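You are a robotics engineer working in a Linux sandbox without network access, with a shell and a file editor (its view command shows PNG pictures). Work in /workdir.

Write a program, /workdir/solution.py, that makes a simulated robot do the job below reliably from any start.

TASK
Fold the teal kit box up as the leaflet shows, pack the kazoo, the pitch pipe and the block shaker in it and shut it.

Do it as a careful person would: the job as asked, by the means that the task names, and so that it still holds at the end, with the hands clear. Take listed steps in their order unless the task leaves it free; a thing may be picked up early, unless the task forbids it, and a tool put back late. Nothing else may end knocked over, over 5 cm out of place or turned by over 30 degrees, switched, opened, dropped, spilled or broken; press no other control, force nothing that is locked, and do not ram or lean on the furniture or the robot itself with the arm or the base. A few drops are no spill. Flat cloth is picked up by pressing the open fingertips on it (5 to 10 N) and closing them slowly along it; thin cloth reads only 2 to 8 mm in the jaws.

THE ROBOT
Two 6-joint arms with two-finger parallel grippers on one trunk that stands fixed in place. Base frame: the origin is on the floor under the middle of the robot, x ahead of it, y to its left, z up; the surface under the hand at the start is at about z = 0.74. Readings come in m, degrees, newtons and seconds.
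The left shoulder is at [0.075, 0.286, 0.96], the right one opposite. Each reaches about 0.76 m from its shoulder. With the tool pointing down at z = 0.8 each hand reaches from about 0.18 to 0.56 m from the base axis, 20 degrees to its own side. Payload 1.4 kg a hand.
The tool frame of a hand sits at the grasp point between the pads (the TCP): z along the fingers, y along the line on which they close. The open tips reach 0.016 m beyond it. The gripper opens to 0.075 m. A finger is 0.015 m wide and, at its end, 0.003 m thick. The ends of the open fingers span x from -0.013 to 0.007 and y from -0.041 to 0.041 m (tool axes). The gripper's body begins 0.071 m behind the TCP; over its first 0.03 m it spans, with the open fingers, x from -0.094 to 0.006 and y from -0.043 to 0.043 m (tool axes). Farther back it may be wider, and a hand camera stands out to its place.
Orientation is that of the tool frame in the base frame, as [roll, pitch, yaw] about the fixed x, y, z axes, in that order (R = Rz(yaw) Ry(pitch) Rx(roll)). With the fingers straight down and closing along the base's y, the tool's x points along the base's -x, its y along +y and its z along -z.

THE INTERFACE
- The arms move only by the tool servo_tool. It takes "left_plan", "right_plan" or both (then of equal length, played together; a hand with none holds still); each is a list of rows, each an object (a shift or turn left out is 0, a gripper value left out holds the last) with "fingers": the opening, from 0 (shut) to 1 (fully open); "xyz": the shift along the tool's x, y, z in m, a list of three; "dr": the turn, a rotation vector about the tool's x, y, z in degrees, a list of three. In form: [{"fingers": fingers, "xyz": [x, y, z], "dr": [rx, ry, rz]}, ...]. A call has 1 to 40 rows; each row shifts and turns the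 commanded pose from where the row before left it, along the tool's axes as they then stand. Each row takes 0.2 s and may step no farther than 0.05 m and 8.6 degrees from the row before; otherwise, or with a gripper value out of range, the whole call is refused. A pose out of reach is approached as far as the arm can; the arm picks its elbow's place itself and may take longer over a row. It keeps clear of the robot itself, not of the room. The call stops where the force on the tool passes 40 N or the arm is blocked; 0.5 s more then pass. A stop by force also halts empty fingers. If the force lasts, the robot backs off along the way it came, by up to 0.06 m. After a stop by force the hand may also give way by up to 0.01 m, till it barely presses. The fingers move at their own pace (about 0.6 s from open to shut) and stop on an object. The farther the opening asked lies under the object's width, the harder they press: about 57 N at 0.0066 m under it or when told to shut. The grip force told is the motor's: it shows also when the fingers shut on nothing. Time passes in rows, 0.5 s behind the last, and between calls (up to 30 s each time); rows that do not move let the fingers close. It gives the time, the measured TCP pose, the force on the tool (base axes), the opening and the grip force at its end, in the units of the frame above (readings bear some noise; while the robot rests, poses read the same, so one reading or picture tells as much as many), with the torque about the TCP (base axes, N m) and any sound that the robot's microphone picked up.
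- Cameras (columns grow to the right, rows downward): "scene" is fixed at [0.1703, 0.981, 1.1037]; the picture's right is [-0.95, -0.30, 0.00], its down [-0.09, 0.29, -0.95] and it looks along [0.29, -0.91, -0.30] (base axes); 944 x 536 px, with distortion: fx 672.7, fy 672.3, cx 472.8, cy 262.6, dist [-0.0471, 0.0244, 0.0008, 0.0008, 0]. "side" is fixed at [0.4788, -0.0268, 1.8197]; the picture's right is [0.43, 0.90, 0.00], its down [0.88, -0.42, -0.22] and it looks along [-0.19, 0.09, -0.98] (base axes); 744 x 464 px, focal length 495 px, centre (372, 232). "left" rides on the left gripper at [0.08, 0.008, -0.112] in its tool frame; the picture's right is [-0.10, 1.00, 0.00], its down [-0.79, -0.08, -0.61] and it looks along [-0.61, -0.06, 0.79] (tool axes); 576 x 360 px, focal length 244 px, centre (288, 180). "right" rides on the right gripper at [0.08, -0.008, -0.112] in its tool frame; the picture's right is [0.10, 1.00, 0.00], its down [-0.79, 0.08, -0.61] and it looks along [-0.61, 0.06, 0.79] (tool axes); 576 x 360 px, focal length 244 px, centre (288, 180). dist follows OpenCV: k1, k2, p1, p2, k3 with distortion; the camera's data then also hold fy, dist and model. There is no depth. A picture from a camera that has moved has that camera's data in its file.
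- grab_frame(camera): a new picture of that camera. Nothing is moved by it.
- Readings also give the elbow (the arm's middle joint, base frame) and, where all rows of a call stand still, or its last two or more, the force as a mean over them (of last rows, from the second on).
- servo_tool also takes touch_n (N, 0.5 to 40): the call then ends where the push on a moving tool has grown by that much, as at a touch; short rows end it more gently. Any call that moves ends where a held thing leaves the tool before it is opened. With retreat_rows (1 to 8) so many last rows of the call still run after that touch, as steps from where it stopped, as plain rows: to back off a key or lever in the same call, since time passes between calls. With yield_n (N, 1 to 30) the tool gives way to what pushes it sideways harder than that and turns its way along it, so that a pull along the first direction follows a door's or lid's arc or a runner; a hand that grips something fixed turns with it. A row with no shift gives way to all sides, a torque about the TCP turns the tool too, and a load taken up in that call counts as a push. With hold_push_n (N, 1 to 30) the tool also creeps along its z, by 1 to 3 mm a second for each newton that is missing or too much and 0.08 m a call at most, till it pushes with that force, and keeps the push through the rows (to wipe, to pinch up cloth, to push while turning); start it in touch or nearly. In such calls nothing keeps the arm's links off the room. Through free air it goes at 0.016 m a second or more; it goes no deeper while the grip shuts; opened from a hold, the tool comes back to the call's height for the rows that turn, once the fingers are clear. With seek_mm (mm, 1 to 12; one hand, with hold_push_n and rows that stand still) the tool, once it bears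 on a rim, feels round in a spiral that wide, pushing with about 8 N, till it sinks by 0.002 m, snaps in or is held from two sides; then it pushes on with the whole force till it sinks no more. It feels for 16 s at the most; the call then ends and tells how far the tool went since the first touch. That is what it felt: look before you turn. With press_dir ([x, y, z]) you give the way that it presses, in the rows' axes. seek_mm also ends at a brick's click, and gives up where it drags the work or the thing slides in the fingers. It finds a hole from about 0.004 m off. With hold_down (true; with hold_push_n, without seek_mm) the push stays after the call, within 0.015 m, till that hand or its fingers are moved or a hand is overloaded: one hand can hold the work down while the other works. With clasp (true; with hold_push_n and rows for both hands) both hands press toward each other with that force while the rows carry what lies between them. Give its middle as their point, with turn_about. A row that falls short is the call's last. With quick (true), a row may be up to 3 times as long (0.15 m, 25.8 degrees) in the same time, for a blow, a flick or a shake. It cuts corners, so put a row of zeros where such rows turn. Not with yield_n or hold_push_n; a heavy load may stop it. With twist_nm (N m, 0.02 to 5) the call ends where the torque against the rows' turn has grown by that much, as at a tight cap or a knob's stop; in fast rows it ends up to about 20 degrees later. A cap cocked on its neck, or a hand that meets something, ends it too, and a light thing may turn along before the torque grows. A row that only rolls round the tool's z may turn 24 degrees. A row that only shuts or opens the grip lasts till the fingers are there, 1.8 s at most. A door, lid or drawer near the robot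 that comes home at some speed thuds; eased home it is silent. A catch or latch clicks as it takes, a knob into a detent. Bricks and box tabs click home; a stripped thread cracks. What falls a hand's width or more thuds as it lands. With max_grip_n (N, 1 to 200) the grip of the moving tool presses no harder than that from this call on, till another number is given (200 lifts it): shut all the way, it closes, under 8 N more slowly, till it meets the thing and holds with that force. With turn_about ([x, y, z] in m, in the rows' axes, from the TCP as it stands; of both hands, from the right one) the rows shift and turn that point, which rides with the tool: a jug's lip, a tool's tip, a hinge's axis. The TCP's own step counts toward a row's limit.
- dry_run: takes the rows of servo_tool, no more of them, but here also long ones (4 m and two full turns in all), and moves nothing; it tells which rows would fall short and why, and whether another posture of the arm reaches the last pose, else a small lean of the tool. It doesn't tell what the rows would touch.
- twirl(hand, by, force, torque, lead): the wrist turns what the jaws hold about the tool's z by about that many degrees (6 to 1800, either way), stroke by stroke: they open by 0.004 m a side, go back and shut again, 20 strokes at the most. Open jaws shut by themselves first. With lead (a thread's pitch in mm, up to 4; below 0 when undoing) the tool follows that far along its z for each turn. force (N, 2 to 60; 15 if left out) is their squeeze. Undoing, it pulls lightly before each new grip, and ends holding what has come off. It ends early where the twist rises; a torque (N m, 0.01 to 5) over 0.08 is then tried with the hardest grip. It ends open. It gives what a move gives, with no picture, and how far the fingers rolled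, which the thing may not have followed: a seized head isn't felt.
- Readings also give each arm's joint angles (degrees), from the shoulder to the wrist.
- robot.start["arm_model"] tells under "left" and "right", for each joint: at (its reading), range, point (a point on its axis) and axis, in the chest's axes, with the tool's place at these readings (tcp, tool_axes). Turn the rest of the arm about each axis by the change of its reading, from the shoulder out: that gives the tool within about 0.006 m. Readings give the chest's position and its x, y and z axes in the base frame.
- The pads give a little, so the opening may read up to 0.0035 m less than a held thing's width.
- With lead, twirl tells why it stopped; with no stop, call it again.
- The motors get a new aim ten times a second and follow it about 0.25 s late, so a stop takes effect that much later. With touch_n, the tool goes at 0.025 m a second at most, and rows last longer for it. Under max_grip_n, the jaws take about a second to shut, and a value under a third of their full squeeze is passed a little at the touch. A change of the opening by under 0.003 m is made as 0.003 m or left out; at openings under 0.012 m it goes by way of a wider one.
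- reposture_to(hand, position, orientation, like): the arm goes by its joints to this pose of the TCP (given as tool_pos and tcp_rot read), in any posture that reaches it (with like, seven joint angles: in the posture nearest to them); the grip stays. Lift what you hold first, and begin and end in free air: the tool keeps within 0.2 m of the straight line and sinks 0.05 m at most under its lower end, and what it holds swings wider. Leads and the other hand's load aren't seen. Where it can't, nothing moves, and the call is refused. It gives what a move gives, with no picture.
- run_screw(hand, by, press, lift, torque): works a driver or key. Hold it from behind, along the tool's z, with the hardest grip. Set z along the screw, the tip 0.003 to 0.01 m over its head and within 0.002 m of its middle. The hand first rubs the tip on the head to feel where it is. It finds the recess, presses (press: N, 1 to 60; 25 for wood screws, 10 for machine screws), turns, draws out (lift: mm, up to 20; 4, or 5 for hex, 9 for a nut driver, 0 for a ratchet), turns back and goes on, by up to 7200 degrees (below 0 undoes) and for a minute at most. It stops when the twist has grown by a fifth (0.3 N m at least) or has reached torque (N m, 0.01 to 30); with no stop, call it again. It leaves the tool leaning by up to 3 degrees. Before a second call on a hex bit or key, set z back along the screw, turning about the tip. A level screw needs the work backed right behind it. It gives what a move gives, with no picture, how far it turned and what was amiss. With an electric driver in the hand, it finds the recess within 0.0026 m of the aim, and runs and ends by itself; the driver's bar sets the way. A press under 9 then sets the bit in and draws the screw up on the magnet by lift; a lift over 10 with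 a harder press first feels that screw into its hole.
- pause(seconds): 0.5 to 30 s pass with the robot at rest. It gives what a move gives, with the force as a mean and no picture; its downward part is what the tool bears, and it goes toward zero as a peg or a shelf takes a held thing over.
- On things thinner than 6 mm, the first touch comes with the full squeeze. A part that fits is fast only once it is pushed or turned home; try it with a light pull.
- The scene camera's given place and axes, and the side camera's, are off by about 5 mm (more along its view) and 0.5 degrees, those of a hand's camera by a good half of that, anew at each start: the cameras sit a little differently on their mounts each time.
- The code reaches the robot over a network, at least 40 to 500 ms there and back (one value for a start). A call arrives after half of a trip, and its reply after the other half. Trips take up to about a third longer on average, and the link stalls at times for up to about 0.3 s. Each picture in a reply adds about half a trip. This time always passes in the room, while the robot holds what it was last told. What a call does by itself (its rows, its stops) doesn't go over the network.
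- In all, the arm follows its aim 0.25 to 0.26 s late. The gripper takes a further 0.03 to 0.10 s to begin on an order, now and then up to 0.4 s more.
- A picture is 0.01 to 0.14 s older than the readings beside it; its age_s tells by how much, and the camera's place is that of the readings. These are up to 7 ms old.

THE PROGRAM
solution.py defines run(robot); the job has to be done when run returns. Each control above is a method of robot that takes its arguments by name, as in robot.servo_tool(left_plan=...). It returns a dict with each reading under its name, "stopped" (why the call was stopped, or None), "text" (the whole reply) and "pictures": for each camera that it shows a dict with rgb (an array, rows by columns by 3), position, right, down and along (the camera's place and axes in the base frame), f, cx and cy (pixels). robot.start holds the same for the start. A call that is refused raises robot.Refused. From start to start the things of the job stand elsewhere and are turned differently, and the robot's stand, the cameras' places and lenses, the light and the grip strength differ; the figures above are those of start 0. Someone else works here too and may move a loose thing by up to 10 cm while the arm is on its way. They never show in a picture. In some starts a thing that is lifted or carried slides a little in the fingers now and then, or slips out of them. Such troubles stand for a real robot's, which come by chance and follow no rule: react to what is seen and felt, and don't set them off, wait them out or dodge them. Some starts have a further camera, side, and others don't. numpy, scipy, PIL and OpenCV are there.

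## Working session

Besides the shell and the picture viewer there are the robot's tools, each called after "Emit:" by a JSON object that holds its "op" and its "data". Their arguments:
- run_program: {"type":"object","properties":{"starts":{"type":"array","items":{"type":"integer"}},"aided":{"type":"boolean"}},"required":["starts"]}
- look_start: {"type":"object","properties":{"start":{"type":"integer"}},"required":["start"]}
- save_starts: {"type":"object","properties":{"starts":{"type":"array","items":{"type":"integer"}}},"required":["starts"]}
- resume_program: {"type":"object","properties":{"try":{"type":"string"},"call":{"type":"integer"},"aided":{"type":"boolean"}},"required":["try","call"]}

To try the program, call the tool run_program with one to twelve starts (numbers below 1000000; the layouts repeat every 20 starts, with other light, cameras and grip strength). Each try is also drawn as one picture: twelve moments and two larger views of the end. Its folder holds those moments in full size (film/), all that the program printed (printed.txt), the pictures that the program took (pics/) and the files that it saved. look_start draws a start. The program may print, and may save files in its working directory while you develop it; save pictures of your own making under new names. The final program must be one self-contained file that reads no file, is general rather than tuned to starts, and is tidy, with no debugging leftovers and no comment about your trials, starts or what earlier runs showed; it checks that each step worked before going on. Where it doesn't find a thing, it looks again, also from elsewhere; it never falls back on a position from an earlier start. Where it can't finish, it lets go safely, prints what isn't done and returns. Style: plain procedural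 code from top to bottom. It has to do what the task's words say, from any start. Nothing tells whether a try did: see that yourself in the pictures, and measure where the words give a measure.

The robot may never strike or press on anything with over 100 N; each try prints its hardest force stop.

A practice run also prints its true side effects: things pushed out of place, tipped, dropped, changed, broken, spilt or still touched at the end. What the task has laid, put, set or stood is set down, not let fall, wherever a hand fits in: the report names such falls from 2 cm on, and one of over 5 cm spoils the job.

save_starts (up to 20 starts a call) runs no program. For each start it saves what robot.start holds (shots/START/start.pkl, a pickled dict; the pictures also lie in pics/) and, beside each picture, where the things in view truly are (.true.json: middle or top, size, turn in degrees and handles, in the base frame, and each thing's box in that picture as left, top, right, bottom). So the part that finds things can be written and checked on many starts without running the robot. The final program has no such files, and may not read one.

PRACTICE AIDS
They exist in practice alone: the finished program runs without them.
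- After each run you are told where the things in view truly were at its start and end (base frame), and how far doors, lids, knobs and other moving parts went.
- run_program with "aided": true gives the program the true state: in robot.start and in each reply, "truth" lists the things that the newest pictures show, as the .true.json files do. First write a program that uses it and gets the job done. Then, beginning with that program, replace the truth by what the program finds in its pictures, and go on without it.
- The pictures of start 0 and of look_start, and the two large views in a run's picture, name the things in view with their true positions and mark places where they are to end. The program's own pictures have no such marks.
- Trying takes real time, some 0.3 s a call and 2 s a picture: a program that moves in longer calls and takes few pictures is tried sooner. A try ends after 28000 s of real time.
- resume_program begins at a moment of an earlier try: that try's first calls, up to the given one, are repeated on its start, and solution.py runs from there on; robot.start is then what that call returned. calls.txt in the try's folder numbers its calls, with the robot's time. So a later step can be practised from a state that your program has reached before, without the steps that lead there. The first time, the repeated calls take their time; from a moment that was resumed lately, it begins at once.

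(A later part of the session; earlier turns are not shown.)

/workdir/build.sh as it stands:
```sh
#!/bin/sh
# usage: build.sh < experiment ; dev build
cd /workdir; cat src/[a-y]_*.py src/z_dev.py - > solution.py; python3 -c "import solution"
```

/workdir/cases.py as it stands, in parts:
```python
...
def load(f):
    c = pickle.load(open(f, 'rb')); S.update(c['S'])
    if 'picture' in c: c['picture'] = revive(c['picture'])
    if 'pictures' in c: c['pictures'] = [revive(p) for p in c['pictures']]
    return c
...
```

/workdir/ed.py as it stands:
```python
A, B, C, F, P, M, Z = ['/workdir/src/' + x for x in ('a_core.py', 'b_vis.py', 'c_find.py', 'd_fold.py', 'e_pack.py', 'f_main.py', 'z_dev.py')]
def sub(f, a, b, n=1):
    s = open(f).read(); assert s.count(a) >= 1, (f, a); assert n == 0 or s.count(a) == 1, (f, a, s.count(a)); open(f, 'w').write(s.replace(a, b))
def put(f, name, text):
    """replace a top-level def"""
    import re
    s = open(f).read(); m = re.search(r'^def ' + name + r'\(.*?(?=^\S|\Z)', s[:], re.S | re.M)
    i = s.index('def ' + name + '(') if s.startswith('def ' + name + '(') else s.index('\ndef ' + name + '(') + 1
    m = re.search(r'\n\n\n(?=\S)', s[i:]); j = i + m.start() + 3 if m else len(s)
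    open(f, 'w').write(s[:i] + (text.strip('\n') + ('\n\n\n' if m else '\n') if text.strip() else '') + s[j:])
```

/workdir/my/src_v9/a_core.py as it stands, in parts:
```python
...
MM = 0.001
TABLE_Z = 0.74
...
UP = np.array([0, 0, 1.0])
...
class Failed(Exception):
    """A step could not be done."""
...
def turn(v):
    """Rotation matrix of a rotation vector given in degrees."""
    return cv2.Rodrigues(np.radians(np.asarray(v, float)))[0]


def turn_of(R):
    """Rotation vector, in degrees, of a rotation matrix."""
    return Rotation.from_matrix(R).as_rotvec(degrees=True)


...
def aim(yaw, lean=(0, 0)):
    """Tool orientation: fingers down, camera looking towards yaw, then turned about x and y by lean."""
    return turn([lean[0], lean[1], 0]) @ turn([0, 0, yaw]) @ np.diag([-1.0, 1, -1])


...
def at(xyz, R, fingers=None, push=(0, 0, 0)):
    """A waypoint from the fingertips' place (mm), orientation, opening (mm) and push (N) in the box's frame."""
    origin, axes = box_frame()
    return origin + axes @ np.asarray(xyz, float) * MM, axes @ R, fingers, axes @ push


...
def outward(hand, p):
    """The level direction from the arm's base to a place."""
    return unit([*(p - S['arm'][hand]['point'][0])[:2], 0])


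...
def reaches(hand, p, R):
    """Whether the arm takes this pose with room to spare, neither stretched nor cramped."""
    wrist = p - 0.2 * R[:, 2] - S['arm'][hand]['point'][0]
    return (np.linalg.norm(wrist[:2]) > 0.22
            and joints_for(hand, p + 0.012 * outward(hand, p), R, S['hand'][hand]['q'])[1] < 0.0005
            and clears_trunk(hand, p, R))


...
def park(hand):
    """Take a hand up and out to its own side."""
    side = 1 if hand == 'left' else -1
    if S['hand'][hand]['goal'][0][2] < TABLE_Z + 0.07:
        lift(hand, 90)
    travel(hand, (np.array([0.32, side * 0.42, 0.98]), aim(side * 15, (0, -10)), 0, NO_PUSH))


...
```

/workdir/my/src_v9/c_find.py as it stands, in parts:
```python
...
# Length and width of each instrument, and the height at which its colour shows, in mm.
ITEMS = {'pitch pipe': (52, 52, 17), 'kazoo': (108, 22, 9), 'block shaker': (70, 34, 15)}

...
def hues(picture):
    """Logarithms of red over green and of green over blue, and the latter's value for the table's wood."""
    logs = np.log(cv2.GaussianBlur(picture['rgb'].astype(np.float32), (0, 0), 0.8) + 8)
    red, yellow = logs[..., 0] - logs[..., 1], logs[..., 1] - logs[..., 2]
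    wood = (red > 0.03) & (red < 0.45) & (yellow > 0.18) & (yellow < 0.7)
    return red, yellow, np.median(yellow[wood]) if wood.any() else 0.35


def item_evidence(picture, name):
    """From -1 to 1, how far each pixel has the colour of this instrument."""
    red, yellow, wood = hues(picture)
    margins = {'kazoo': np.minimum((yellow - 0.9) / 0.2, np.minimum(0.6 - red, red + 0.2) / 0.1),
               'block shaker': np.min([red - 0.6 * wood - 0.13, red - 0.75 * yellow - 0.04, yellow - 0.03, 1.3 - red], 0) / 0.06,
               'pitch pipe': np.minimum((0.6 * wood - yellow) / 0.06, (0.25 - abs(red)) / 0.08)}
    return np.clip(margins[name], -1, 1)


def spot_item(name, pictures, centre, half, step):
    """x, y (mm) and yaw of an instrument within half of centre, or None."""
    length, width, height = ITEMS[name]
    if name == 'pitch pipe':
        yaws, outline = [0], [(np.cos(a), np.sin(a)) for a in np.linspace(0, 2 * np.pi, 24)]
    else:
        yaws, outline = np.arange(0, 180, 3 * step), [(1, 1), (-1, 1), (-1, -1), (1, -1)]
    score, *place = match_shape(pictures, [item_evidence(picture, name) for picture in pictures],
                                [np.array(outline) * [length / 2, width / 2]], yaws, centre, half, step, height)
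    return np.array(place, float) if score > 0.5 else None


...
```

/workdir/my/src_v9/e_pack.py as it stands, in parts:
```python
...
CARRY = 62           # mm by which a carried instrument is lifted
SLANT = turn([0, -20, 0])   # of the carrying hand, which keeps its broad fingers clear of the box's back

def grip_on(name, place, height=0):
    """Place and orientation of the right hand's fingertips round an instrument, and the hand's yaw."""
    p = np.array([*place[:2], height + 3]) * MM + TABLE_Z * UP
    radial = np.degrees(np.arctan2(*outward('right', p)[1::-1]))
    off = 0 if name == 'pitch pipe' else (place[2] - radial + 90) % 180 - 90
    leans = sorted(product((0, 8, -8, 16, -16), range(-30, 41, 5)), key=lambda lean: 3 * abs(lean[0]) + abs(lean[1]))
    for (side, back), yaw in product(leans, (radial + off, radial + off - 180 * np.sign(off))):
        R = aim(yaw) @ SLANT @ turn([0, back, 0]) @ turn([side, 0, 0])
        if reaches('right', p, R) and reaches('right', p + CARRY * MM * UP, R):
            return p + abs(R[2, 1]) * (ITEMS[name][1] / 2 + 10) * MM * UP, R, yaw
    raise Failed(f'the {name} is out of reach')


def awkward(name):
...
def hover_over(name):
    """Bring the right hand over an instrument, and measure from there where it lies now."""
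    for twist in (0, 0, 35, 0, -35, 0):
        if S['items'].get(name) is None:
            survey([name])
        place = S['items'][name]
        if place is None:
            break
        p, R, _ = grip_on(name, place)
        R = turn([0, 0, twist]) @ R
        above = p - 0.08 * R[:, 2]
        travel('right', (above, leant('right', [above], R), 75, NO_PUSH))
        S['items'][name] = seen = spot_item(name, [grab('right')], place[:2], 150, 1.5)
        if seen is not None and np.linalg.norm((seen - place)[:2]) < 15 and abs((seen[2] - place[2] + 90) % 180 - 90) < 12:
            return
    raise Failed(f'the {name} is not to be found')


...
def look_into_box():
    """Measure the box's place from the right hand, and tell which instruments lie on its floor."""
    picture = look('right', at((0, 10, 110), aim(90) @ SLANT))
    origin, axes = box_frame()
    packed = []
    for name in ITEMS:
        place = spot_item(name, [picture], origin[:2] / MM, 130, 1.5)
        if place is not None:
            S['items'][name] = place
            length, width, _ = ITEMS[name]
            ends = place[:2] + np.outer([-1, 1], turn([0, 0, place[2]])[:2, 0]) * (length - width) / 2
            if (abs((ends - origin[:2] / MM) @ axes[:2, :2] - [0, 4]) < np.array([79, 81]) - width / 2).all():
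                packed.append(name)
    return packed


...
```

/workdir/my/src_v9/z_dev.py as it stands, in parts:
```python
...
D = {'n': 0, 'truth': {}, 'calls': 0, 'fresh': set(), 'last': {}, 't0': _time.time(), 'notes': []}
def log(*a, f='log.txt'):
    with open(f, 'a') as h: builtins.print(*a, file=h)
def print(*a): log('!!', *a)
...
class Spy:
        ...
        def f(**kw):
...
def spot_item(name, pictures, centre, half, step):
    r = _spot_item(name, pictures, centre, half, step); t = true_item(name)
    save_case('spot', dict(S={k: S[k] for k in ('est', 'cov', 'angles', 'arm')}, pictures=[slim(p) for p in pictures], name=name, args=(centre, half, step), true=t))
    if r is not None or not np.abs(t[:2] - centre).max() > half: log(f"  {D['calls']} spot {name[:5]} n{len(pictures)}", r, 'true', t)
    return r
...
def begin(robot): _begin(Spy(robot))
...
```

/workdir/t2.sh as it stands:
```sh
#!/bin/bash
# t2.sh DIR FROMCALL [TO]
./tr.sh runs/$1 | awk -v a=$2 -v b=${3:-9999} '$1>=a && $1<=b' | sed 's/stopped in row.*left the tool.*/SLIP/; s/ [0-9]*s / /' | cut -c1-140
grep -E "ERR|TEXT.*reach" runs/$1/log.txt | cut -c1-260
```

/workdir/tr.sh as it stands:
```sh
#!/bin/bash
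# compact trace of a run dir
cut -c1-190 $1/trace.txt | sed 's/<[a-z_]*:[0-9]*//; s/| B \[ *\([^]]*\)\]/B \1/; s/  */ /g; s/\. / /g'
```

View /workdir/my/m.png

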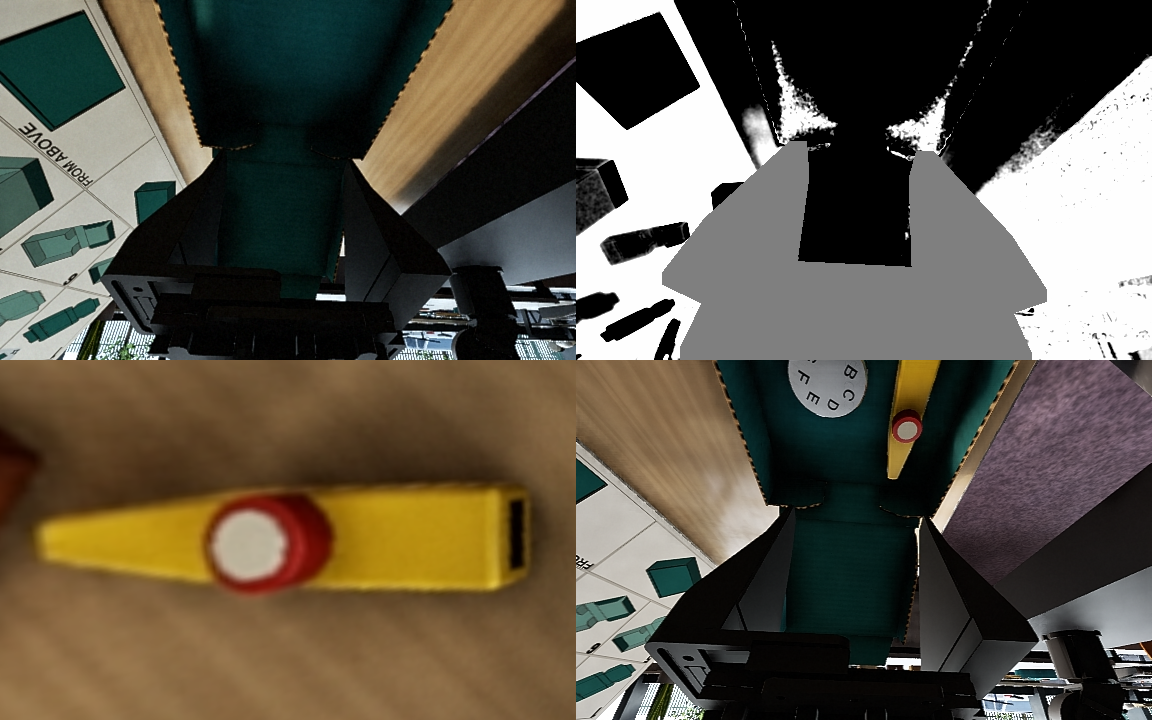

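```bash
cd /workdir && python3 - <<'E'
exec(open('/workdir/ed.py').read())
put(C,'item_evidence','''def item_evidence(picture, name):
    """From -1 to 1, how far each pixel has the colour of this instrument."""
    red, yellow, wood = hues(picture)
    if name == 'pitch pipe':
        margin = np.min([(0.6 * wood - yellow) / 0.06, (0.25 - abs(red)) / 0.08, (picture['green'] - 45) / 15], 0)
    elif name == 'block shaker':
        margin = np.min([red - 0.6 * wood - 0.13, red - 0.75 * yellow - 0.04, yellow - 0.03, 1.3 - red], 0) / 0.06
    else:
        around = cv2.medianBlur(np.clip(100 * yellow, 0, 255).astype(np.uint8), 61) / 100
        pale = np.minimum((yellow - around - 0.25) / 0.1, 0)     # yellow that glare has washed out
        margin = np.min([np.maximum((yellow - 0.9) / 0.2, pale), (0.6 - red) / 0.1, (red + 0.2) / 0.1], 0)
        margin = np.maximum(margin, np.minimum((red - 0.8) / 0.2, 0))     # the red cap
    return np.clip(margin, -1, 1).astype(np.float32)
''')
sub(C,"""    else:
        yaws, outline = np.arange(0, 180, 3 * step), [(1, 1), (-1, 1), (-1, -1), (1, -1)]
""","""    elif name == 'block shaker':
        yaws, outline = np.arange(0, 180, 3 * step), [(1, 1), (-1, 1), (-1, -1), (1, -1)]
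    else:
        yaws, outline = np.arange(0, 360, 2 * step), [(1, 1), (0, 1), (-1, 0.4), (-1, -0.4), (0, -1), (1, -1)]
""")
E
cat > spots.py <<'E'
exec(open('/workdir/cases.py').read())
import sys
from multiprocessing import Pool
cv2.setNumThreads(1)
_m=match_shape; L={}
def match_shape(*a): L['r']=_m(*a); return L['r']
def one(f):
    c=load(f); spot_item(c['name'],c['pictures'],*c['args']); r=np.array(L['r']); t=c['true']
    return f.split('runs/')[1].replace('/c/spot','').replace('start','')[:-4],c['name'],len(c['pictures']),c['args'][1],r[0],r[1:3]-t[:2],(r[3]-t[2]+90)%180-90,np.abs(t[:2]-c['args'][0]).max()<c['args'][1]
fs=[f for p in sys.argv[1:] for f in sorted(glob.glob(f'/workdir/runs/{p}/c/spot_*'))]
R=Pool(8).map(one,fs)
for n in ITEMS:
    tp=sorted([r for r in R if r[1]==n and np.linalg.norm(r[5])<35],key=lambda r:r[4]); fp=sorted([r for r in R if r[1]==n and not np.linalg.norm(r[5])<35],key=lambda r:-r[4])
    print(n,len(tp),len(fp),'missed',[(r[0],r[3]) for r in fp if r[7]][:6])
    print('  low ',[(r[0],r[2],r[3],round(float(r[4]),2)) for r in tp[:5]]); print('  fp  ',[(r[0],r[2],r[3],round(float(r[4]),2)) for r in fp[:4]])
    if n!='pitch pipe': print('  yaw close',np.round(sorted(abs(r[6]) for r in tp if r[3]==150)[-6:]),'far',np.round(sorted(abs(r[6]) for r in tp if r[3]>150)[-6:]))
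E
nproc; time python3 spots.py '08[3567]_*'
```

```text
2
pitch pipe 54 17 missed [('085_13_020_8', 420), ('086_3_028_8', 420), ('087_3_028_8', 420), ('085_3_024_8', 420)]
  low  [('087_3_626_84', 1, 150, 0.54), ('087_5_682_95', 1, 130, 0.6), ('087_8_697_86', 1, 130, 0.6), ('087_3_624_83', 2, 420, 0.6), ('087_8_721_92', 1, 130, 0.6)]
  fp   [('085_13_020_8', 2, 420, 0.58), ('086_3_028_8', 2, 420, 0.51), ('087_3_028_8', 2, 420, 0.5), ('085_3_024_8', 2, 420, 0.47)]
kazoo 124 29 missed [('087_12_755_104', 420), ('087_12_782_113', 420), ('087_12_728_95', 420), ('087_12_701_86', 420), ('087_12_760_106', 420), ('087_12_703_87', 420)]
  low  [('087_8_730_97', 3, 420, 0.31), ('087_8_732_98', 4, 420, 0.31), ('087_8_735_99', 5, 420, 0.31), ('087_8_738_100', 6, 420, 0.31), ('087_8_784_115', 3, 420, 0.31)]
  fp   [('087_12_755_104', 3, 420, 0.42), ('087_12_782_113', 3, 420, 0.41), ('087_12_728_95', 3, 420, 0.41), ('087_12_701_86', 3, 420, 0.4)]
  yaw close [2. 2. 2. 2. 3. 3.] far [5. 5. 5. 6. 6. 8.]
block shaker 25 33 missed []
  low  [('087_5_028_10', 2, 420, 0.52), ('085_12_046_12', 1, 150, 0.57), ('086_12_024_10', 2, 420, 0.57), ('085_12_050_14', 1, 150, 0.57), ('085_12_020_10', 2, 420, 0.57)]
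  fp   [('087_3_617_81', 1, 130, 0.28), ('087_0_664_98', 1, 130, 0.23), ('087_8_750_104', 1, 130, 0.22), ('087_0_557_67', 1, 130, 0.21)]
  yaw close [3. 3. 3. 3. 3. 3.] far [ 3. 15. 60. 62. 78. 78.]
real	0m54.858s
user	1m43.977s
sys	0m3.534s
```

```bash
cd /workdir && python3 - <<'E'
exec(open('/workdir/ed.py').read())
sub(C,"if score > 0.5 else None","if score > 0.45 else None")
put(P,'grip_on','''def grip_on(name, place, height=0):
    """Place and orientation of the right hand's fingertips round an instrument, and the hand's yaw."""
    p = np.array([*place[:2], height + 3]) * MM + TABLE_Z * UP
    radial = np.degrees(np.arctan2(*outward('right', p)[1::-1]))
    off = (place[2] - radial + 90) % 180 - 90
    offs = (0, 45, 90, -45) if name == 'pitch pipe' else (off, off - 180 * np.sign(off))
    leans = sorted(product((0, 8, -8, 16, -16), range(-30, 41, 5)), key=lambda lean: 3 * abs(lean[0]) + abs(lean[1]))
    for (side, back), off in product(leans, offs):
        R = aim(radial + off) @ SLANT @ turn([0, back, 0]) @ turn([side, 0, 0])
        if reaches('right', p, R) and reaches('right', p + CARRY * MM * UP, R):
            return p + abs(R[2, 1]) * (ITEMS[name][1] / 2 + 10) * MM * UP, R, radial + off
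    raise Failed(f'the {name} is out of reach')
''')
sub(P,"""        p, R, _ = grip_on(name, place)
        R = turn([0, 0, twist]) @ R
""","""        p, R, yaw = grip_on(name, place)
        R = turn([0, 0, twist if yaw < 20 else -twist]) @ R
""")
sub(P,"for twist in (0, 0, 35, 0, -35, 0):","for twist in (0, 0, 35, 0, 70, 0):")
sub(P,"at((0, 10, 110), aim(90) @ SLANT))","at((0, -20, 130), aim(90) @ SLANT))")
E
python3 - <<'E' > my/items.txt
import glob,json
out=[]
for k in range(20):
    T={}
    for f in glob.glob(f'/workdir/shots/{k}/pics/*.true.json'):
        d=json.load(open(f))
        for t in (d if isinstance(d,list) else d['things']): T[t['name']]=t
    for n in ('pitch pipe','kazoo','block shaker'):
        if n in T: out.append((k,n,round(T[n]['centre'][0]*1000),round(T[n]['centre'][1]*1000),T[n]['yaw']%180))
print(out)
E
cat <<'E' | ./build.sh
def exp(robot):
    begin(robot); park('left'); park('right')
    o=[]
    for k,n,x,y,a in eval(open('/workdir/my/items.txt').read()):
        res=[]
        for dx in (-15,0,15):
            try:
                p,R,yaw=grip_on(n,np.array([x+dx,y,a])); s,b,_=turn_of((aim(yaw)@SLANT).T@R); res.append(f'{yaw:.0f}/{s:.0f}/{b:.0f}'.replace('/-0','/0'))
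            except Failed: res.append('X')
        if not all(r.endswith('/0/0') for r in res): o.append(f'{k} {n[:4]} {x},{y},{a:.0f}: '+' '.join(res))
    log('\n'.join(o), D.get('dry'))
E
```

```text
(no output)
```

Emit:
{"op": "run_program", "data": {"starts": [16], "aided": true}}

```text
start 16: the program ran to its end; ended at 38 s after 152 calls; force stops 0; side effects: none; picture: runs/088_start16/film.png
truly, at the start (base frame, m): teal kit box middle [0.302, 0.129, 0.741], turned 3.0 degrees; kazoo middle [0.296, -0.254, 0.753], turned 32.0 degrees; teal kit box inside top [0.302, 0.131, 0.743], turned 3.0 degrees; pitch pipe middle [0.2, -0.14, 0.749], turned -154.0 degrees; block shaker middle [0.425, -0.207, 0.755], turned 19.0 degrees; teal kit box front wall middle [0.308, 0.02, 0.741], turned to -0.0 degrees (shut 90.0, open 0.0); teal kit box wall top middle [0.309, -0.006, 0.741], turned to -0.0 degrees (shut 90.0, open 0.0); teal kit box left front ear middle [0.204, 0.012, 0.741], turned to -0.0 degrees (shut 90.0, open 0.0); teal kit box inner wall middle [0.311, -0.031, 0.741], turned to 0.0 degrees (shut 90.0, open 0.0); teal kit box left side middle [0.198, 0.123, 0.741], turned to 0.0 degrees (shut 90.0, open 0.0); teal kit box right front ear middle [0.412, 0.023, 0.741], turned to -0.0 degrees (shut 90.0, open 0.0); teal kit box right side middle [0.406, 0.135, 0.741], turned to 0.0 degrees (shut 90.0, open 0.0); teal kit box back wall middle [0.296, 0.238, 0.741], turned to -0.0 degrees (shut 90.0, open 0.0); teal kit box left back ear middle [0.192, 0.232, 0.741], turned to 0.0 degrees (shut 90.0, open 0.0); teal kit box right back ear middle [0.4, 0.243, 0.741], turned to 0.0 degrees (shut 90.0, open 0.0); leaflet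 middle [0.566, 0.144, 0.873], turned -85.0 degrees
truly, at the end (base frame, m): teal kit box middle [0.302, 0.129, 0.741], turned 3.0 degrees; kazoo middle [0.296, -0.254, 0.753], turned 32.0 degrees; teal kit box inside top [0.302, 0.131, 0.743], turned 3.0 degrees; pitch pipe middle [0.2, -0.14, 0.749], turned -154.0 degrees; block shaker middle [0.425, -0.207, 0.755], turned 19.0 degrees; teal kit box lid flap middle [0.285, 0.441, 0.741], turned to 0.0 degrees (shut 90.0, open 0.0); yellow patch lead middle [0.295, -0.507, 0.743]; teal kit box lid middle [0.29, 0.342, 0.741], turned to 0.0 degrees (shut 90.0, open 0.0); red patch lead middle [0.375, -0.507, 0.743]; teal kit box right lid wing middle [0.384, 0.35, 0.741], turned to 0.0 degrees (shut 90.0, open 0.0); blue patch lead middle [0.215, -0.507, 0.743]; teal kit box left lid wing middle [0.196, 0.34, 0.741], turned to 0.0 degrees (shut 90.0, open 0.0); yellow patch lead middle [0.455, -0.507, 0.743]; yellow patch plug middle [0.315, -0.612, 0.747], turned 14.0 degrees; red patch plug middle [0.355, -0.612, 0.747], turned 128.0 degrees; yellow patch plug middle [0.275, -0.612, 0.747], turned 171.0 degrees
truly, parts that move: teal kit box front wall turns from 90 (shut) to 0 (open) degrees: -0 at the start, -0 to -0 on the way, -0 at the end; teal kit box wall top turns from 90 (shut) to 0 (open) degrees: -0 at the start, -0 to -0 on the way, -0 at the end; teal kit box left front ear turns from 90 (shut) to 0 (open) degrees: -0 at the start, -0 to -0 on the way, -0 at the end; teal kit box inner wall turns from 90 (shut) to 0 (open) degrees: 0 at the start, 0 to 0 on the way, 0 at the end; teal kit box left side turns from 90 (shut) to 0 (open) degrees: 0 at the start, 0 to 0 on the way, 0 at the end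; teal kit box right front ear turns from 90 (shut) to 0 (open) degrees: -0 at the start, -0 to -0 on the way, -0 at the end; teal kit box right side turns from 90 (shut) to 0 (open) degrees: 0 at the start, 0 to 0 on the way, 0 at the end; teal kit box back wall turns from 90 (shut) to 0 (open) degrees: -0 at the start, -0 to -0 on the way, -0 at the end
```

```bash
cd /workdir && cat runs/088_*/log.txt; python3 -c "
o=eval(open('/workdir/my/items.txt').read()); print(len(o),[(k,n) for k in range(20) for n in ('pitch pipe','kazoo','block shaker') if not any(a[:2]==(k,n) for a in o)])"
```

```text
1 kazo 223,-314,107: 107/-16/5 107/-16/5 107/-8/5
2 pitc 569,-71,15: 25/0/0 24/0/0 24/0/-5
3 kazo 207,-195,42: 42/0/35 42/0/35 42/0/30
4 kazo 284,-300,66: -114/0/5 -114/0/5 66/0/0
5 pitc 234,-122,150: 138/0/-15 136/0/-5 133/0/0
5 bloc 548,-45,154: -26/0/0 -26/0/-5 -26/0/-10
6 bloc 706,-77,0: 0/0/-30 0/0/-30 0/-16/-30
8 bloc 588,-124,177: -3/0/0 -3/0/0 -3/0/-5
9 kazo 240,-278,141: -39/8/35 -39/0/35 -39/0/30
11 kazo 266,-290,79: -101/0/-5 -101/0/0 -101/0/0
15 pitc 243,-270,179: 100/-8/-10 99/-8/0 99/0/-10
15 bloc 248,-138,35: 35/0/20 35/0/20 35/0/15
16 pitc 200,-140,26: 7/0/30 49/0/25 136/0/-15
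16 kazo 296,-254,32: 32/0/20 32/0/15 32/0/10
19 pitc 653,-277,177: 2/0/-5 2/0/-10 2/0/-10
19 bloc 598,-159,72: 72/0/-5 72/0/-10 72/0/-15 150
60 []
```

```bash
cd /workdir && echo 'def exp(robot): go(robot, 11, 12, same_start(87, 10))' | ./build.sh
```

```text
(no output)
```

Emit:
{"op": "resume_program", "data": {"try": "087_start12", "call": 633, "aided": true}}

```text
start 12: the program ran to its end; ended at 2139 s after 215 calls; force stops 0; side effects: none; picture: runs/089_start12/film.png
truly, at the start (base frame, m): teal kit box middle [0.36, 0.215, 0.741], turned 21.0 degrees; kazoo middle [0.305, -0.216, 0.753], turned 131.0 degrees; teal kit box inside top [0.36, 0.216, 0.743], turned 21.0 degrees; pitch pipe middle [0.376, -0.081, 0.749], turned 48.0 degrees; block shaker middle [0.485, -0.054, 0.755], turned -6.0 degrees; teal kit box left side middle [0.263, 0.177, 0.741], turned to 0.0 degrees (shut 90.0, open 0.0); teal kit box left front ear middle [0.304, 0.073, 0.741], turned to -0.0 degrees (shut 90.0, open 0.0); teal kit box front wall middle [0.4, 0.113, 0.741], turned to -0.0 degrees (shut 90.0, open 0.0); teal kit box wall top middle [0.41, 0.089, 0.741], turned to -0.0 degrees (shut 90.0, open 0.0); teal kit box inner wall middle [0.419, 0.065, 0.741], turned to 0.0 degrees (shut 90.0, open 0.0); teal kit box left back ear middle [0.224, 0.278, 0.741], turned to 0.0 degrees (shut 90.0, open 0.0); teal kit box back wall middle [0.321, 0.316, 0.741], turned to -0.0 degrees (shut 90.0, open 0.0); yellow patch lead middle [0.395, -0.407, 0.743]; blue patch lead middle [0.315, -0.407, 0.743]; teal kit box right side middle [0.458, 0.252, 0.741], turned to 0.0 degrees (shut 90.0, open 0.0); teal kit box right front ear middle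 [0.498, 0.148, 0.741], turned to -0.0 degrees (shut 90.0, open 0.0)
truly, at the end (base frame, m): teal kit box middle [0.36, 0.075, 0.741], turned -1.0 degrees; kazoo middle [0.32, 0.08, 0.756], turned -89.0 degrees; teal kit box inside top [0.36, 0.077, 0.743], turned -1.0 degrees; pitch pipe middle [0.381, 0.048, 0.752], turned 85.0 degrees; block shaker middle [0.383, 0.109, 0.767], turned 89.0 degrees; blue patch lead middle [0.315, -0.407, 0.743]; blue patch plug middle [0.295, -0.512, 0.747], turned 111.0 degrees; blue patch plug middle [0.335, -0.512, 0.747], turned 12.0 degrees; yellow patch lead middle [0.395, -0.407, 0.743]; yellow patch plug middle [0.375, -0.512, 0.747], turned 171.0 degrees; yellow patch plug middle [0.415, -0.512, 0.747], turned 14.0 degrees; teal kit box lid middle [0.361, 0.166, 0.855], turned to 54.5 degrees (shut 90.0, open 0.0); teal kit box lid flap middle [0.361, 0.126, 0.941], turned to 49.3 degrees (shut 90.0, open 0.0); red patch plug middle [0.455, -0.512, 0.747], turned 128.0 degrees; teal kit box left lid wing middle [0.285, 0.149, 0.853], turned to 92.3 degrees (shut 90.0, open 0.0); red patch lead middle [0.475, -0.407, 0.743]
truly, parts that move: teal kit box left side turns from 90 (shut) to 0 (open) degrees: 0 at the start, 0 to 133.8 on the way, 88.7 at the end; teal kit box left front ear turns from 90 (shut) to 0 (open) degrees: -0 at the start, -0 to 141.7 on the way, 89.6 at the end; teal kit box front wall turns from 90 (shut) to 0 (open) degrees: -0 at the start, -0.1 to 90.6 on the way, 89.5 at the end; teal kit box wall top turns from 90 (shut) to 0 (open) degrees: -0 at the start, -1.9 to 81 on the way, 79.9 at the end; teal kit box inner wall turns from 90 (shut) to 0 (open) degrees: 0 at the start, 0 to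 126.1 on the way, 99.1 at the end; teal kit box left back ear turns from 90 (shut) to 0 (open) degrees: 0 at the start, -0.9 to 146.1 on the way, 89.3 at the end; teal kit box back wall turns from 90 (shut) to 0 (open) degrees: -0 at the start, -0.1 to 90.6 on the way, 83.1 at the end; teal kit box right side turns from 90 (shut) to 0 (open) degrees: 0 at the start, 0 to 126.8 on the way, 89.2 at the end
```

```bash
cd /workdir; sed -E 's/  +/ /g' runs/089_*/log.txt | cut -c1-170 | head -60
```

```text
 636 fit r ok 87/94 d[-1. -2. -0.] box [357. 55. 1.] err [-5. 11. 1.]
 641 spot pitch n1 [ 398.5 -195.5 0. ] true [ 397. -201. 15. 9. 0.]
 655 fit r ok 104/109 d[-0. -1. 0.] box [356. 55. 2.] err [-6. 11. 2.]
 665 fit r ok 97/110 d[ 0. -2. -0.] box [357. 57. 1.] err [-5. 13. 1.]
 665 spot pitch n1 [379.6 37.8 0. ] true [384. 24. 86. 12. 0.]
 670 spot kazoo n1 [ 309. -211. 129.] true [ 305. -216. 131. 13. 0.]
 681 fit r ok 84/100 d[ 0. -0. -0.] box [355. 57. 2.] err [-7. 13. 2.]
 692 fit r ok 100/110 d[-1. -2. 0.] box [357. 59. 1.] err [-5. 15. 1.]
 692 spot pitch n1 [380.4 35.3 0. ] true [384. 24. 86. 12. 0.]
 692 spot kazoo n1 [317.4 60.8 273. ] true [322. 52. 92. 16. 0.]
 697 spot block n1 [ 392.5 -289. 9. ] true [ 372. -295. 6. 15. 0.]
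 702 spot block n1 [ 391. -286. 9.] true [ 372. -295. 6. 15. 0.]
 716 fit r ok 78/109 d[2. 3. 0.] box [355. 56. 2.] err [-7. 12. 2.]
 724 fit r ok 94/115 d[-1. -1. -0.] box [358. 57. 1.] err [-4. 13. 1.]
 724 spot pitch n1 [380.7 33.4 0. ] true [384. 24. 86. 12. 0.]
 724 spot kazoo n1 [317.7 60.4 273. ] true [322. 52. 92. 16. 0.]
 724 spot block n1 [383.7 106.9 99. ] true [385. 75. 90. 28. 18.]
[724 1863s real 185] == 11 pack | nS89 nFE90 FW89 WT80 IW99 nBE87 BW38 fS89 fFE90 fBE89 fW91 nW93 LF48 | box [362. 44. 0.]
 resume 11 at 725
 728 fit r ok 126/162 d[1. 6. 0.] BW26/38(n59) L15/0(n52) box [358. 52. 1.] err [-4. 8. 1.]
 741 fit r ok 78/155 d[ 2. -2. 0.] L65/63(n37) LF42/48(n36) box [358. 53. 0.] err [-4. 9. 0.]
 767 fit r BAD 31/197 d[3. 0. 0.] BW-1/83(n18) L40/54(n18) box [358. 53. 0.] err [ -2. -22. 1.]
 767 fit r BAD box [340. 505. 6.] err [-20. 430. 7.]
 770 fit r BAD box [358. 53. 0.] err [ -2. -22. 1.]
 770 fit r BAD box [365. 350. 0.] err [ 5. 275. 1.]
 773 fit r BAD box [358. 53. 0.] err [ -2. -22. 1.]
 773 fit r BAD 31/265 d[ 26. -11. -0.] BW115/83(n5) L39/54(n5) box [370. 270. 0.] err [ 10. 195. 1.]
 776 fit r BAD 28/177 d[ 3. -0. 0.] BW15/83(n15) L16/54(n15) box [358. 53. 0.] err [ -2. -22. 1.]
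 776 fit r BAD box [390. 530. 0.] err [ 30. 455. 1.]
!! Trying to shut the lid: the box does not look as it should.
[776 1993s real 475] FAILED | nS89 nFE90 FW90 WT80 IW99 nBE89 BW83 fS89 fFE90 fBE89 L54 fW91 nW92 LF49 | box [360. 75. -1.] | l [-32.1 369.4 244. ] g0.0 | r [-29.2 -76.3 
 788 fit r BAD 33/193 d[ 5. -0. 0.] BW4/83(n16) L34/54(n16) box [358. 53. 0.] err [ -2. -22. 1.]
 788 fit r BAD box [340. 525. 9.] err [-20. 450. 10.]
 791 fit r BAD 67/246 d[ 1. -29. 0.] BW25/83(n16) L82/54(n16) box [358. 53. 0.] err [ -2. -22. 1.]
 791 fit r BAD box [365. 355. 0.] err [ 5. 280. 1.]
 794 fit r BAD box [358. 53. 0.] err [ -2. -22. 1.]
 794 fit r BAD 18/215 d[27. -1. 0.] BW118/83(n3) L32/54(n3) box [370. 265. 0.] err [ 10. 190. 1.]
 797 fit r BAD 71/216 d[ 2. -29. -0.] BW42/83(n9) L66/54(n9) box [358. 53. 0.] err [ -2. -22. 1.]
 797 fit r BAD box [390. 530. 0.] err [ 30. 455. 1.]
!! Trying to shut the lid: the box does not look as it should.
[797 2034s real 531] FAILED | nS89 nFE90 FW90 WT80 IW99 nBE89 BW83 fS89 fFE90 fBE89 L54 fW91 nW92 LF49 | box [360. 75. -1.] | l [-35.6 368.8 242.4] g0.0 | r [-29.7 -77.8 
 809 fit r BAD 31/191 d[ 5. -1. -0.] BW1/83(n19) L42/54(n19) box [358. 53. 0.] err [ -2. -22. 1.]
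 809 fit r BAD box [340. 540. 9.] err [-20. 465. 10.]
 812 fit r BAD 68/241 d[ 2. -29. 0.] BW28/83(n16) L80/54(n16) box [358. 53. 0.] err [ -2. -22. 1.]
 812 fit r BAD 36/204 d[-1. 7. 0.] BW117/83(n29) L92/54(n15) box [365. 360. 0.] err [ 5. 285. 1.]
 815 fit r BAD box [358. 53. 0.] err [ -2. -22. 1.]
 815 fit r BAD 34/188 d[ 31. -10. 0.] BW117/83(n9) L25/54(n9) box [370. 270. 0.] err [ 10. 195. 1.]
 818 fit r BAD 76/197 d[ 2. -30. 0.] BW42/83(n9) L65/54(n9) box [358. 53. 0.] err [ -2. -22. 1.]
 818 fit r BAD box [395. 530. 0.] err [ 35. 455. 1.]
!! Trying to shut the lid: the box does not look as it should.
[818 2079s real 593] FAILED | nS89 nFE90 FW90 WT80 IW99 nBE89 BW83 fS89 fFE90 fBE89 L54 fW91 nW92 LF49 | box [360. 75. -1.] | l [-36.9 368. 241.7] g0.0 | r [-31.1 -78. 19
 830 fit r BAD 37/193 d[ 5. -1. -0.] BW7/83(n21) L30/54(n21) box [358. 53. 0.] err [ -2. -22. 1.]
 830 fit r BAD box [340. 530. 9.] err [-20. 455. 10.]
 833 fit r BAD 67/253 d[ 2. -29. 0.] BW26/83(n15) L82/54(n15) box [358. 53. 0.] err [ -2. -22. 1.]
 833 fit r BAD box [360. 360. 0.] err [ 0. 285. 1.]
 836 fit r BAD 52/257 d[3. 8. 0.] BW16/83(n37) L77/54(n37) box [358. 53. 0.] err [ -2. -22. 1.]
 836 fit r BAD 32/183 d[-6. 5. 0.] BW119/83(n32) L21/54(n32) box [370. 265. 0.] err [ 10. 190. 1.]
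 839 fit r BAD 81/200 d[ 2. -29. 0.] BW44/83(n12) L63/54(n12) box [358. 53. 0.] err [ -2. -22. 1.]
 839 fit r BAD box [395. 535. 0.] err [ 35. 460. 1.]
!! Trying to shut the lid: the box does not look as it should.
```

```bash
cd /workdir && ./t2.sh 089_start12 728 766 | grep -v " dry "
```

```text
729 travel:227 | B 362 44 0 | r[ -0.3 -82.4 122.8] g0.0/41 F[5 1 0.] 
730 hold_down:382 | B 362 44 0 | r[ 0.2 -81.8 57.7] g0.0/40 F[-3 -0 3.] 
731 hold_down:384 | B 362 44 0 | r[ -0.4 -81.9 43.6] g0.0/41 F[-0 -1 16.] 
732 travel:227 | B 362 44 0 | l[ -0.5 319.9 187.8] g0.0/11 F[-5 -2 -2.] 
733 bring_lid_over:1470 | B 362 44 0 | l[ 1.1 230 86.4] g0.0/11 F[ 3 3 -1.] 
734 bring_lid_over:1471 | nBE90 BW91 fBE90 L26 B 362 44 0 | l[-0.2 63.8 90.3] g0.0/11 F[-3 5 1.] 
735 bring_lid_over:1471 | L55 B 362 44 0 | l[-0.5 45.2 74.2] g0.0/11 F[-5 5 1.] 
736 bring_lid_over:1472 | L59 B 362 44 0 | l[ 1.4 63.9 63.9] g63.8/0 F[-0 -2 2.] 
737 bring_lid_over:1473 | B 362 44 0 | l[ 0.8 63.3 60 ] g63.8/0 F[-0 0 3.] 
738 bring_lid_over:1474 | B 362 44 0 | r[ 0.9 -134.6 90.6] g0.0/41 F[ 1 0 -2.] 
739 bring_lid_over:1475 | L63 B 362 44 0 | l[-0.3 61.6 57.4] g63.8/0 F[-3 2 2.] 
740 tuck_flap_in:1485 | B 362 44 0 | r[ -0.5 -136 130.5] g50.1/0 F[-0 0 -2.] 
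742 tuck_flap_in:1488 | LF58 B 362 44 0 | r[ -1.1 -59.5 121.5] g50.1/0 F[-4 -2 1.] 
743 settle:299 | LF62 B 362 44 0 | r[ -1.4 -56.8 121.4] g50.1/0 F[-2 -3 0.] 
744 settle:299 | L64 LF64 B 362 44 0 | r[ -1 -55.4 120.2] g50.2/1 F[-3 -3 1.] 
745 settle:299 | LF62 B 362 44 0 | r[ 1.3 -52.9 124.8] g50.1/0 F[ 1 -0 -1.] 
746 tuck_flap_in:1491 | nBE89 BW85 fBE89 L76 LF63 B 362 45 0 | l[-1.6 63.1 54.5] g63.7/0 F[ 0 -1 1.] | r[ 1.9 -55.9 105.3] g45.1/0 F[ 0 -1 1
747 tuck_flap_in:1491 | L78 LF70 B 362 48 0 | l[-2.7 62.9 52.1] g63.8/0 F[-2 2 1.] | r[ 0.9 -57.1 94.5] g36.2/0 F[ 0 -2 1.] 
748 tuck_flap_in:1491 | L80 LF75 B 362 51 0 | l[-2.7 64.3 49.6] g63.8/0 F[-3 3 1.] | r[ 1 -57.4 83.6] g28.3/0 F[ 0 -2 2.] 
749 tuck_flap_in:1491 | BW86 L81 LF78 B 362 51 0 | l[-2.9 64 50.5] g63.7/0 F[-2 5 2.] | r[ 1 -58 80.] g25.3/0 F[-1 -3 4.] 
750 tuck_flap_in:1491 | B 362 51 0 | l[-2.7 64.4 51.7] g63.5/0 F[-2 5 5.] | r[ 1.3 -58.1 79.4] g25.3/0 F[-3 -6 6.] 
751 tuck_flap_in:1491 | B 362 51 0 | l[-2.7 64.6 53.4] g63.4/0 F[-2 6 5.] | r[ 1.4 -58.1 78.2] g25.1/0 F[-3 -8 9.] 
752 tuck_flap_in:1491 | nBE90 BW90 fBE90 L80 LF66 B 362 51 0 | l[-2.3 59.7 51.2] g63.8/0 F[-3 4 3.] | r[ 4.3 -64.6 67.6] g25.3/0 F[-4 -3 -1.
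753 tuck_flap_in:1491 | L82 LF57 B 362 51 0 | l[-2.3 59.6 50.5] g63.7/0 F[-2 3 5.] | r[ 3.4 -65.6 59.2] g25.3/0 F[-2 -1 1.] 
754 tuck_flap_in:1491 | L83 B 362 51 0 | l[-2.3 59.3 49.7] g63.7/0 F[-2 3 6.] | r[ 3.2 -66.5 59.2] g25.3/0 F[-3 -2 1.] 
755 tuck_flap_in:1492 | BW89 L85 LF52 B 362 51 0 | r[ 1.9 -65 62.2] g1.8/1 F[-3 -4 0.] 
756 tuck_flap_in:1493 | L87 LF42 B 362 51 0 | r[ 1.7 -65.7 56.7] g1.8/2 F[ 1 -1 6.] 
757 tuck_flap_in:1494 | LF41 B 362 51 0 
758 tuck_flap_in:1495 | nBE89 BW87 fBE89 L89 LF38 B 362 51 0 | l[-2.2 59.6 49.5] g71.7/0 F[-1 -0 6.] 
759 insist:256 | B 362 51 0 | l[-2.2 59.6 49.5] g71.7/0 F[-1 1 6.] 
760 insist:256 | nW92 B 362 51 0 | l[ -2.3 61.8 129.3] g71.8/0 F[-1 2 -3.] 
761 tuck_flap_in:1497 | L84 LF43 B 362 55 0 | r[ 2.3 -57.3 74.6] g1.6/0 F[ 3 1 -1.] 
762 insist:256 | B 362 56 0 | r[ 2.6 -56.5 75.8] g1.4/1 F[1 0 0.] 
763 insist:256 | BW83 L67 LF44 B 362 56 0 | r[ 3.9 -54.8 122.6] g1.4/0 F[ 0 -0 -2.] 
764 shut:1512 | B 362 56 0 
765 travel:227 | LF46 B 362 56 0 | l[-32.1 369.4 244.1] g0.0/40 F[3 1 2.] 
766 travel:227 | L57 LF49 B 360 75 -1 | r[ 0.2 -16.3 174.4] g75.0/0 F[-3 -3 -3.] 
```

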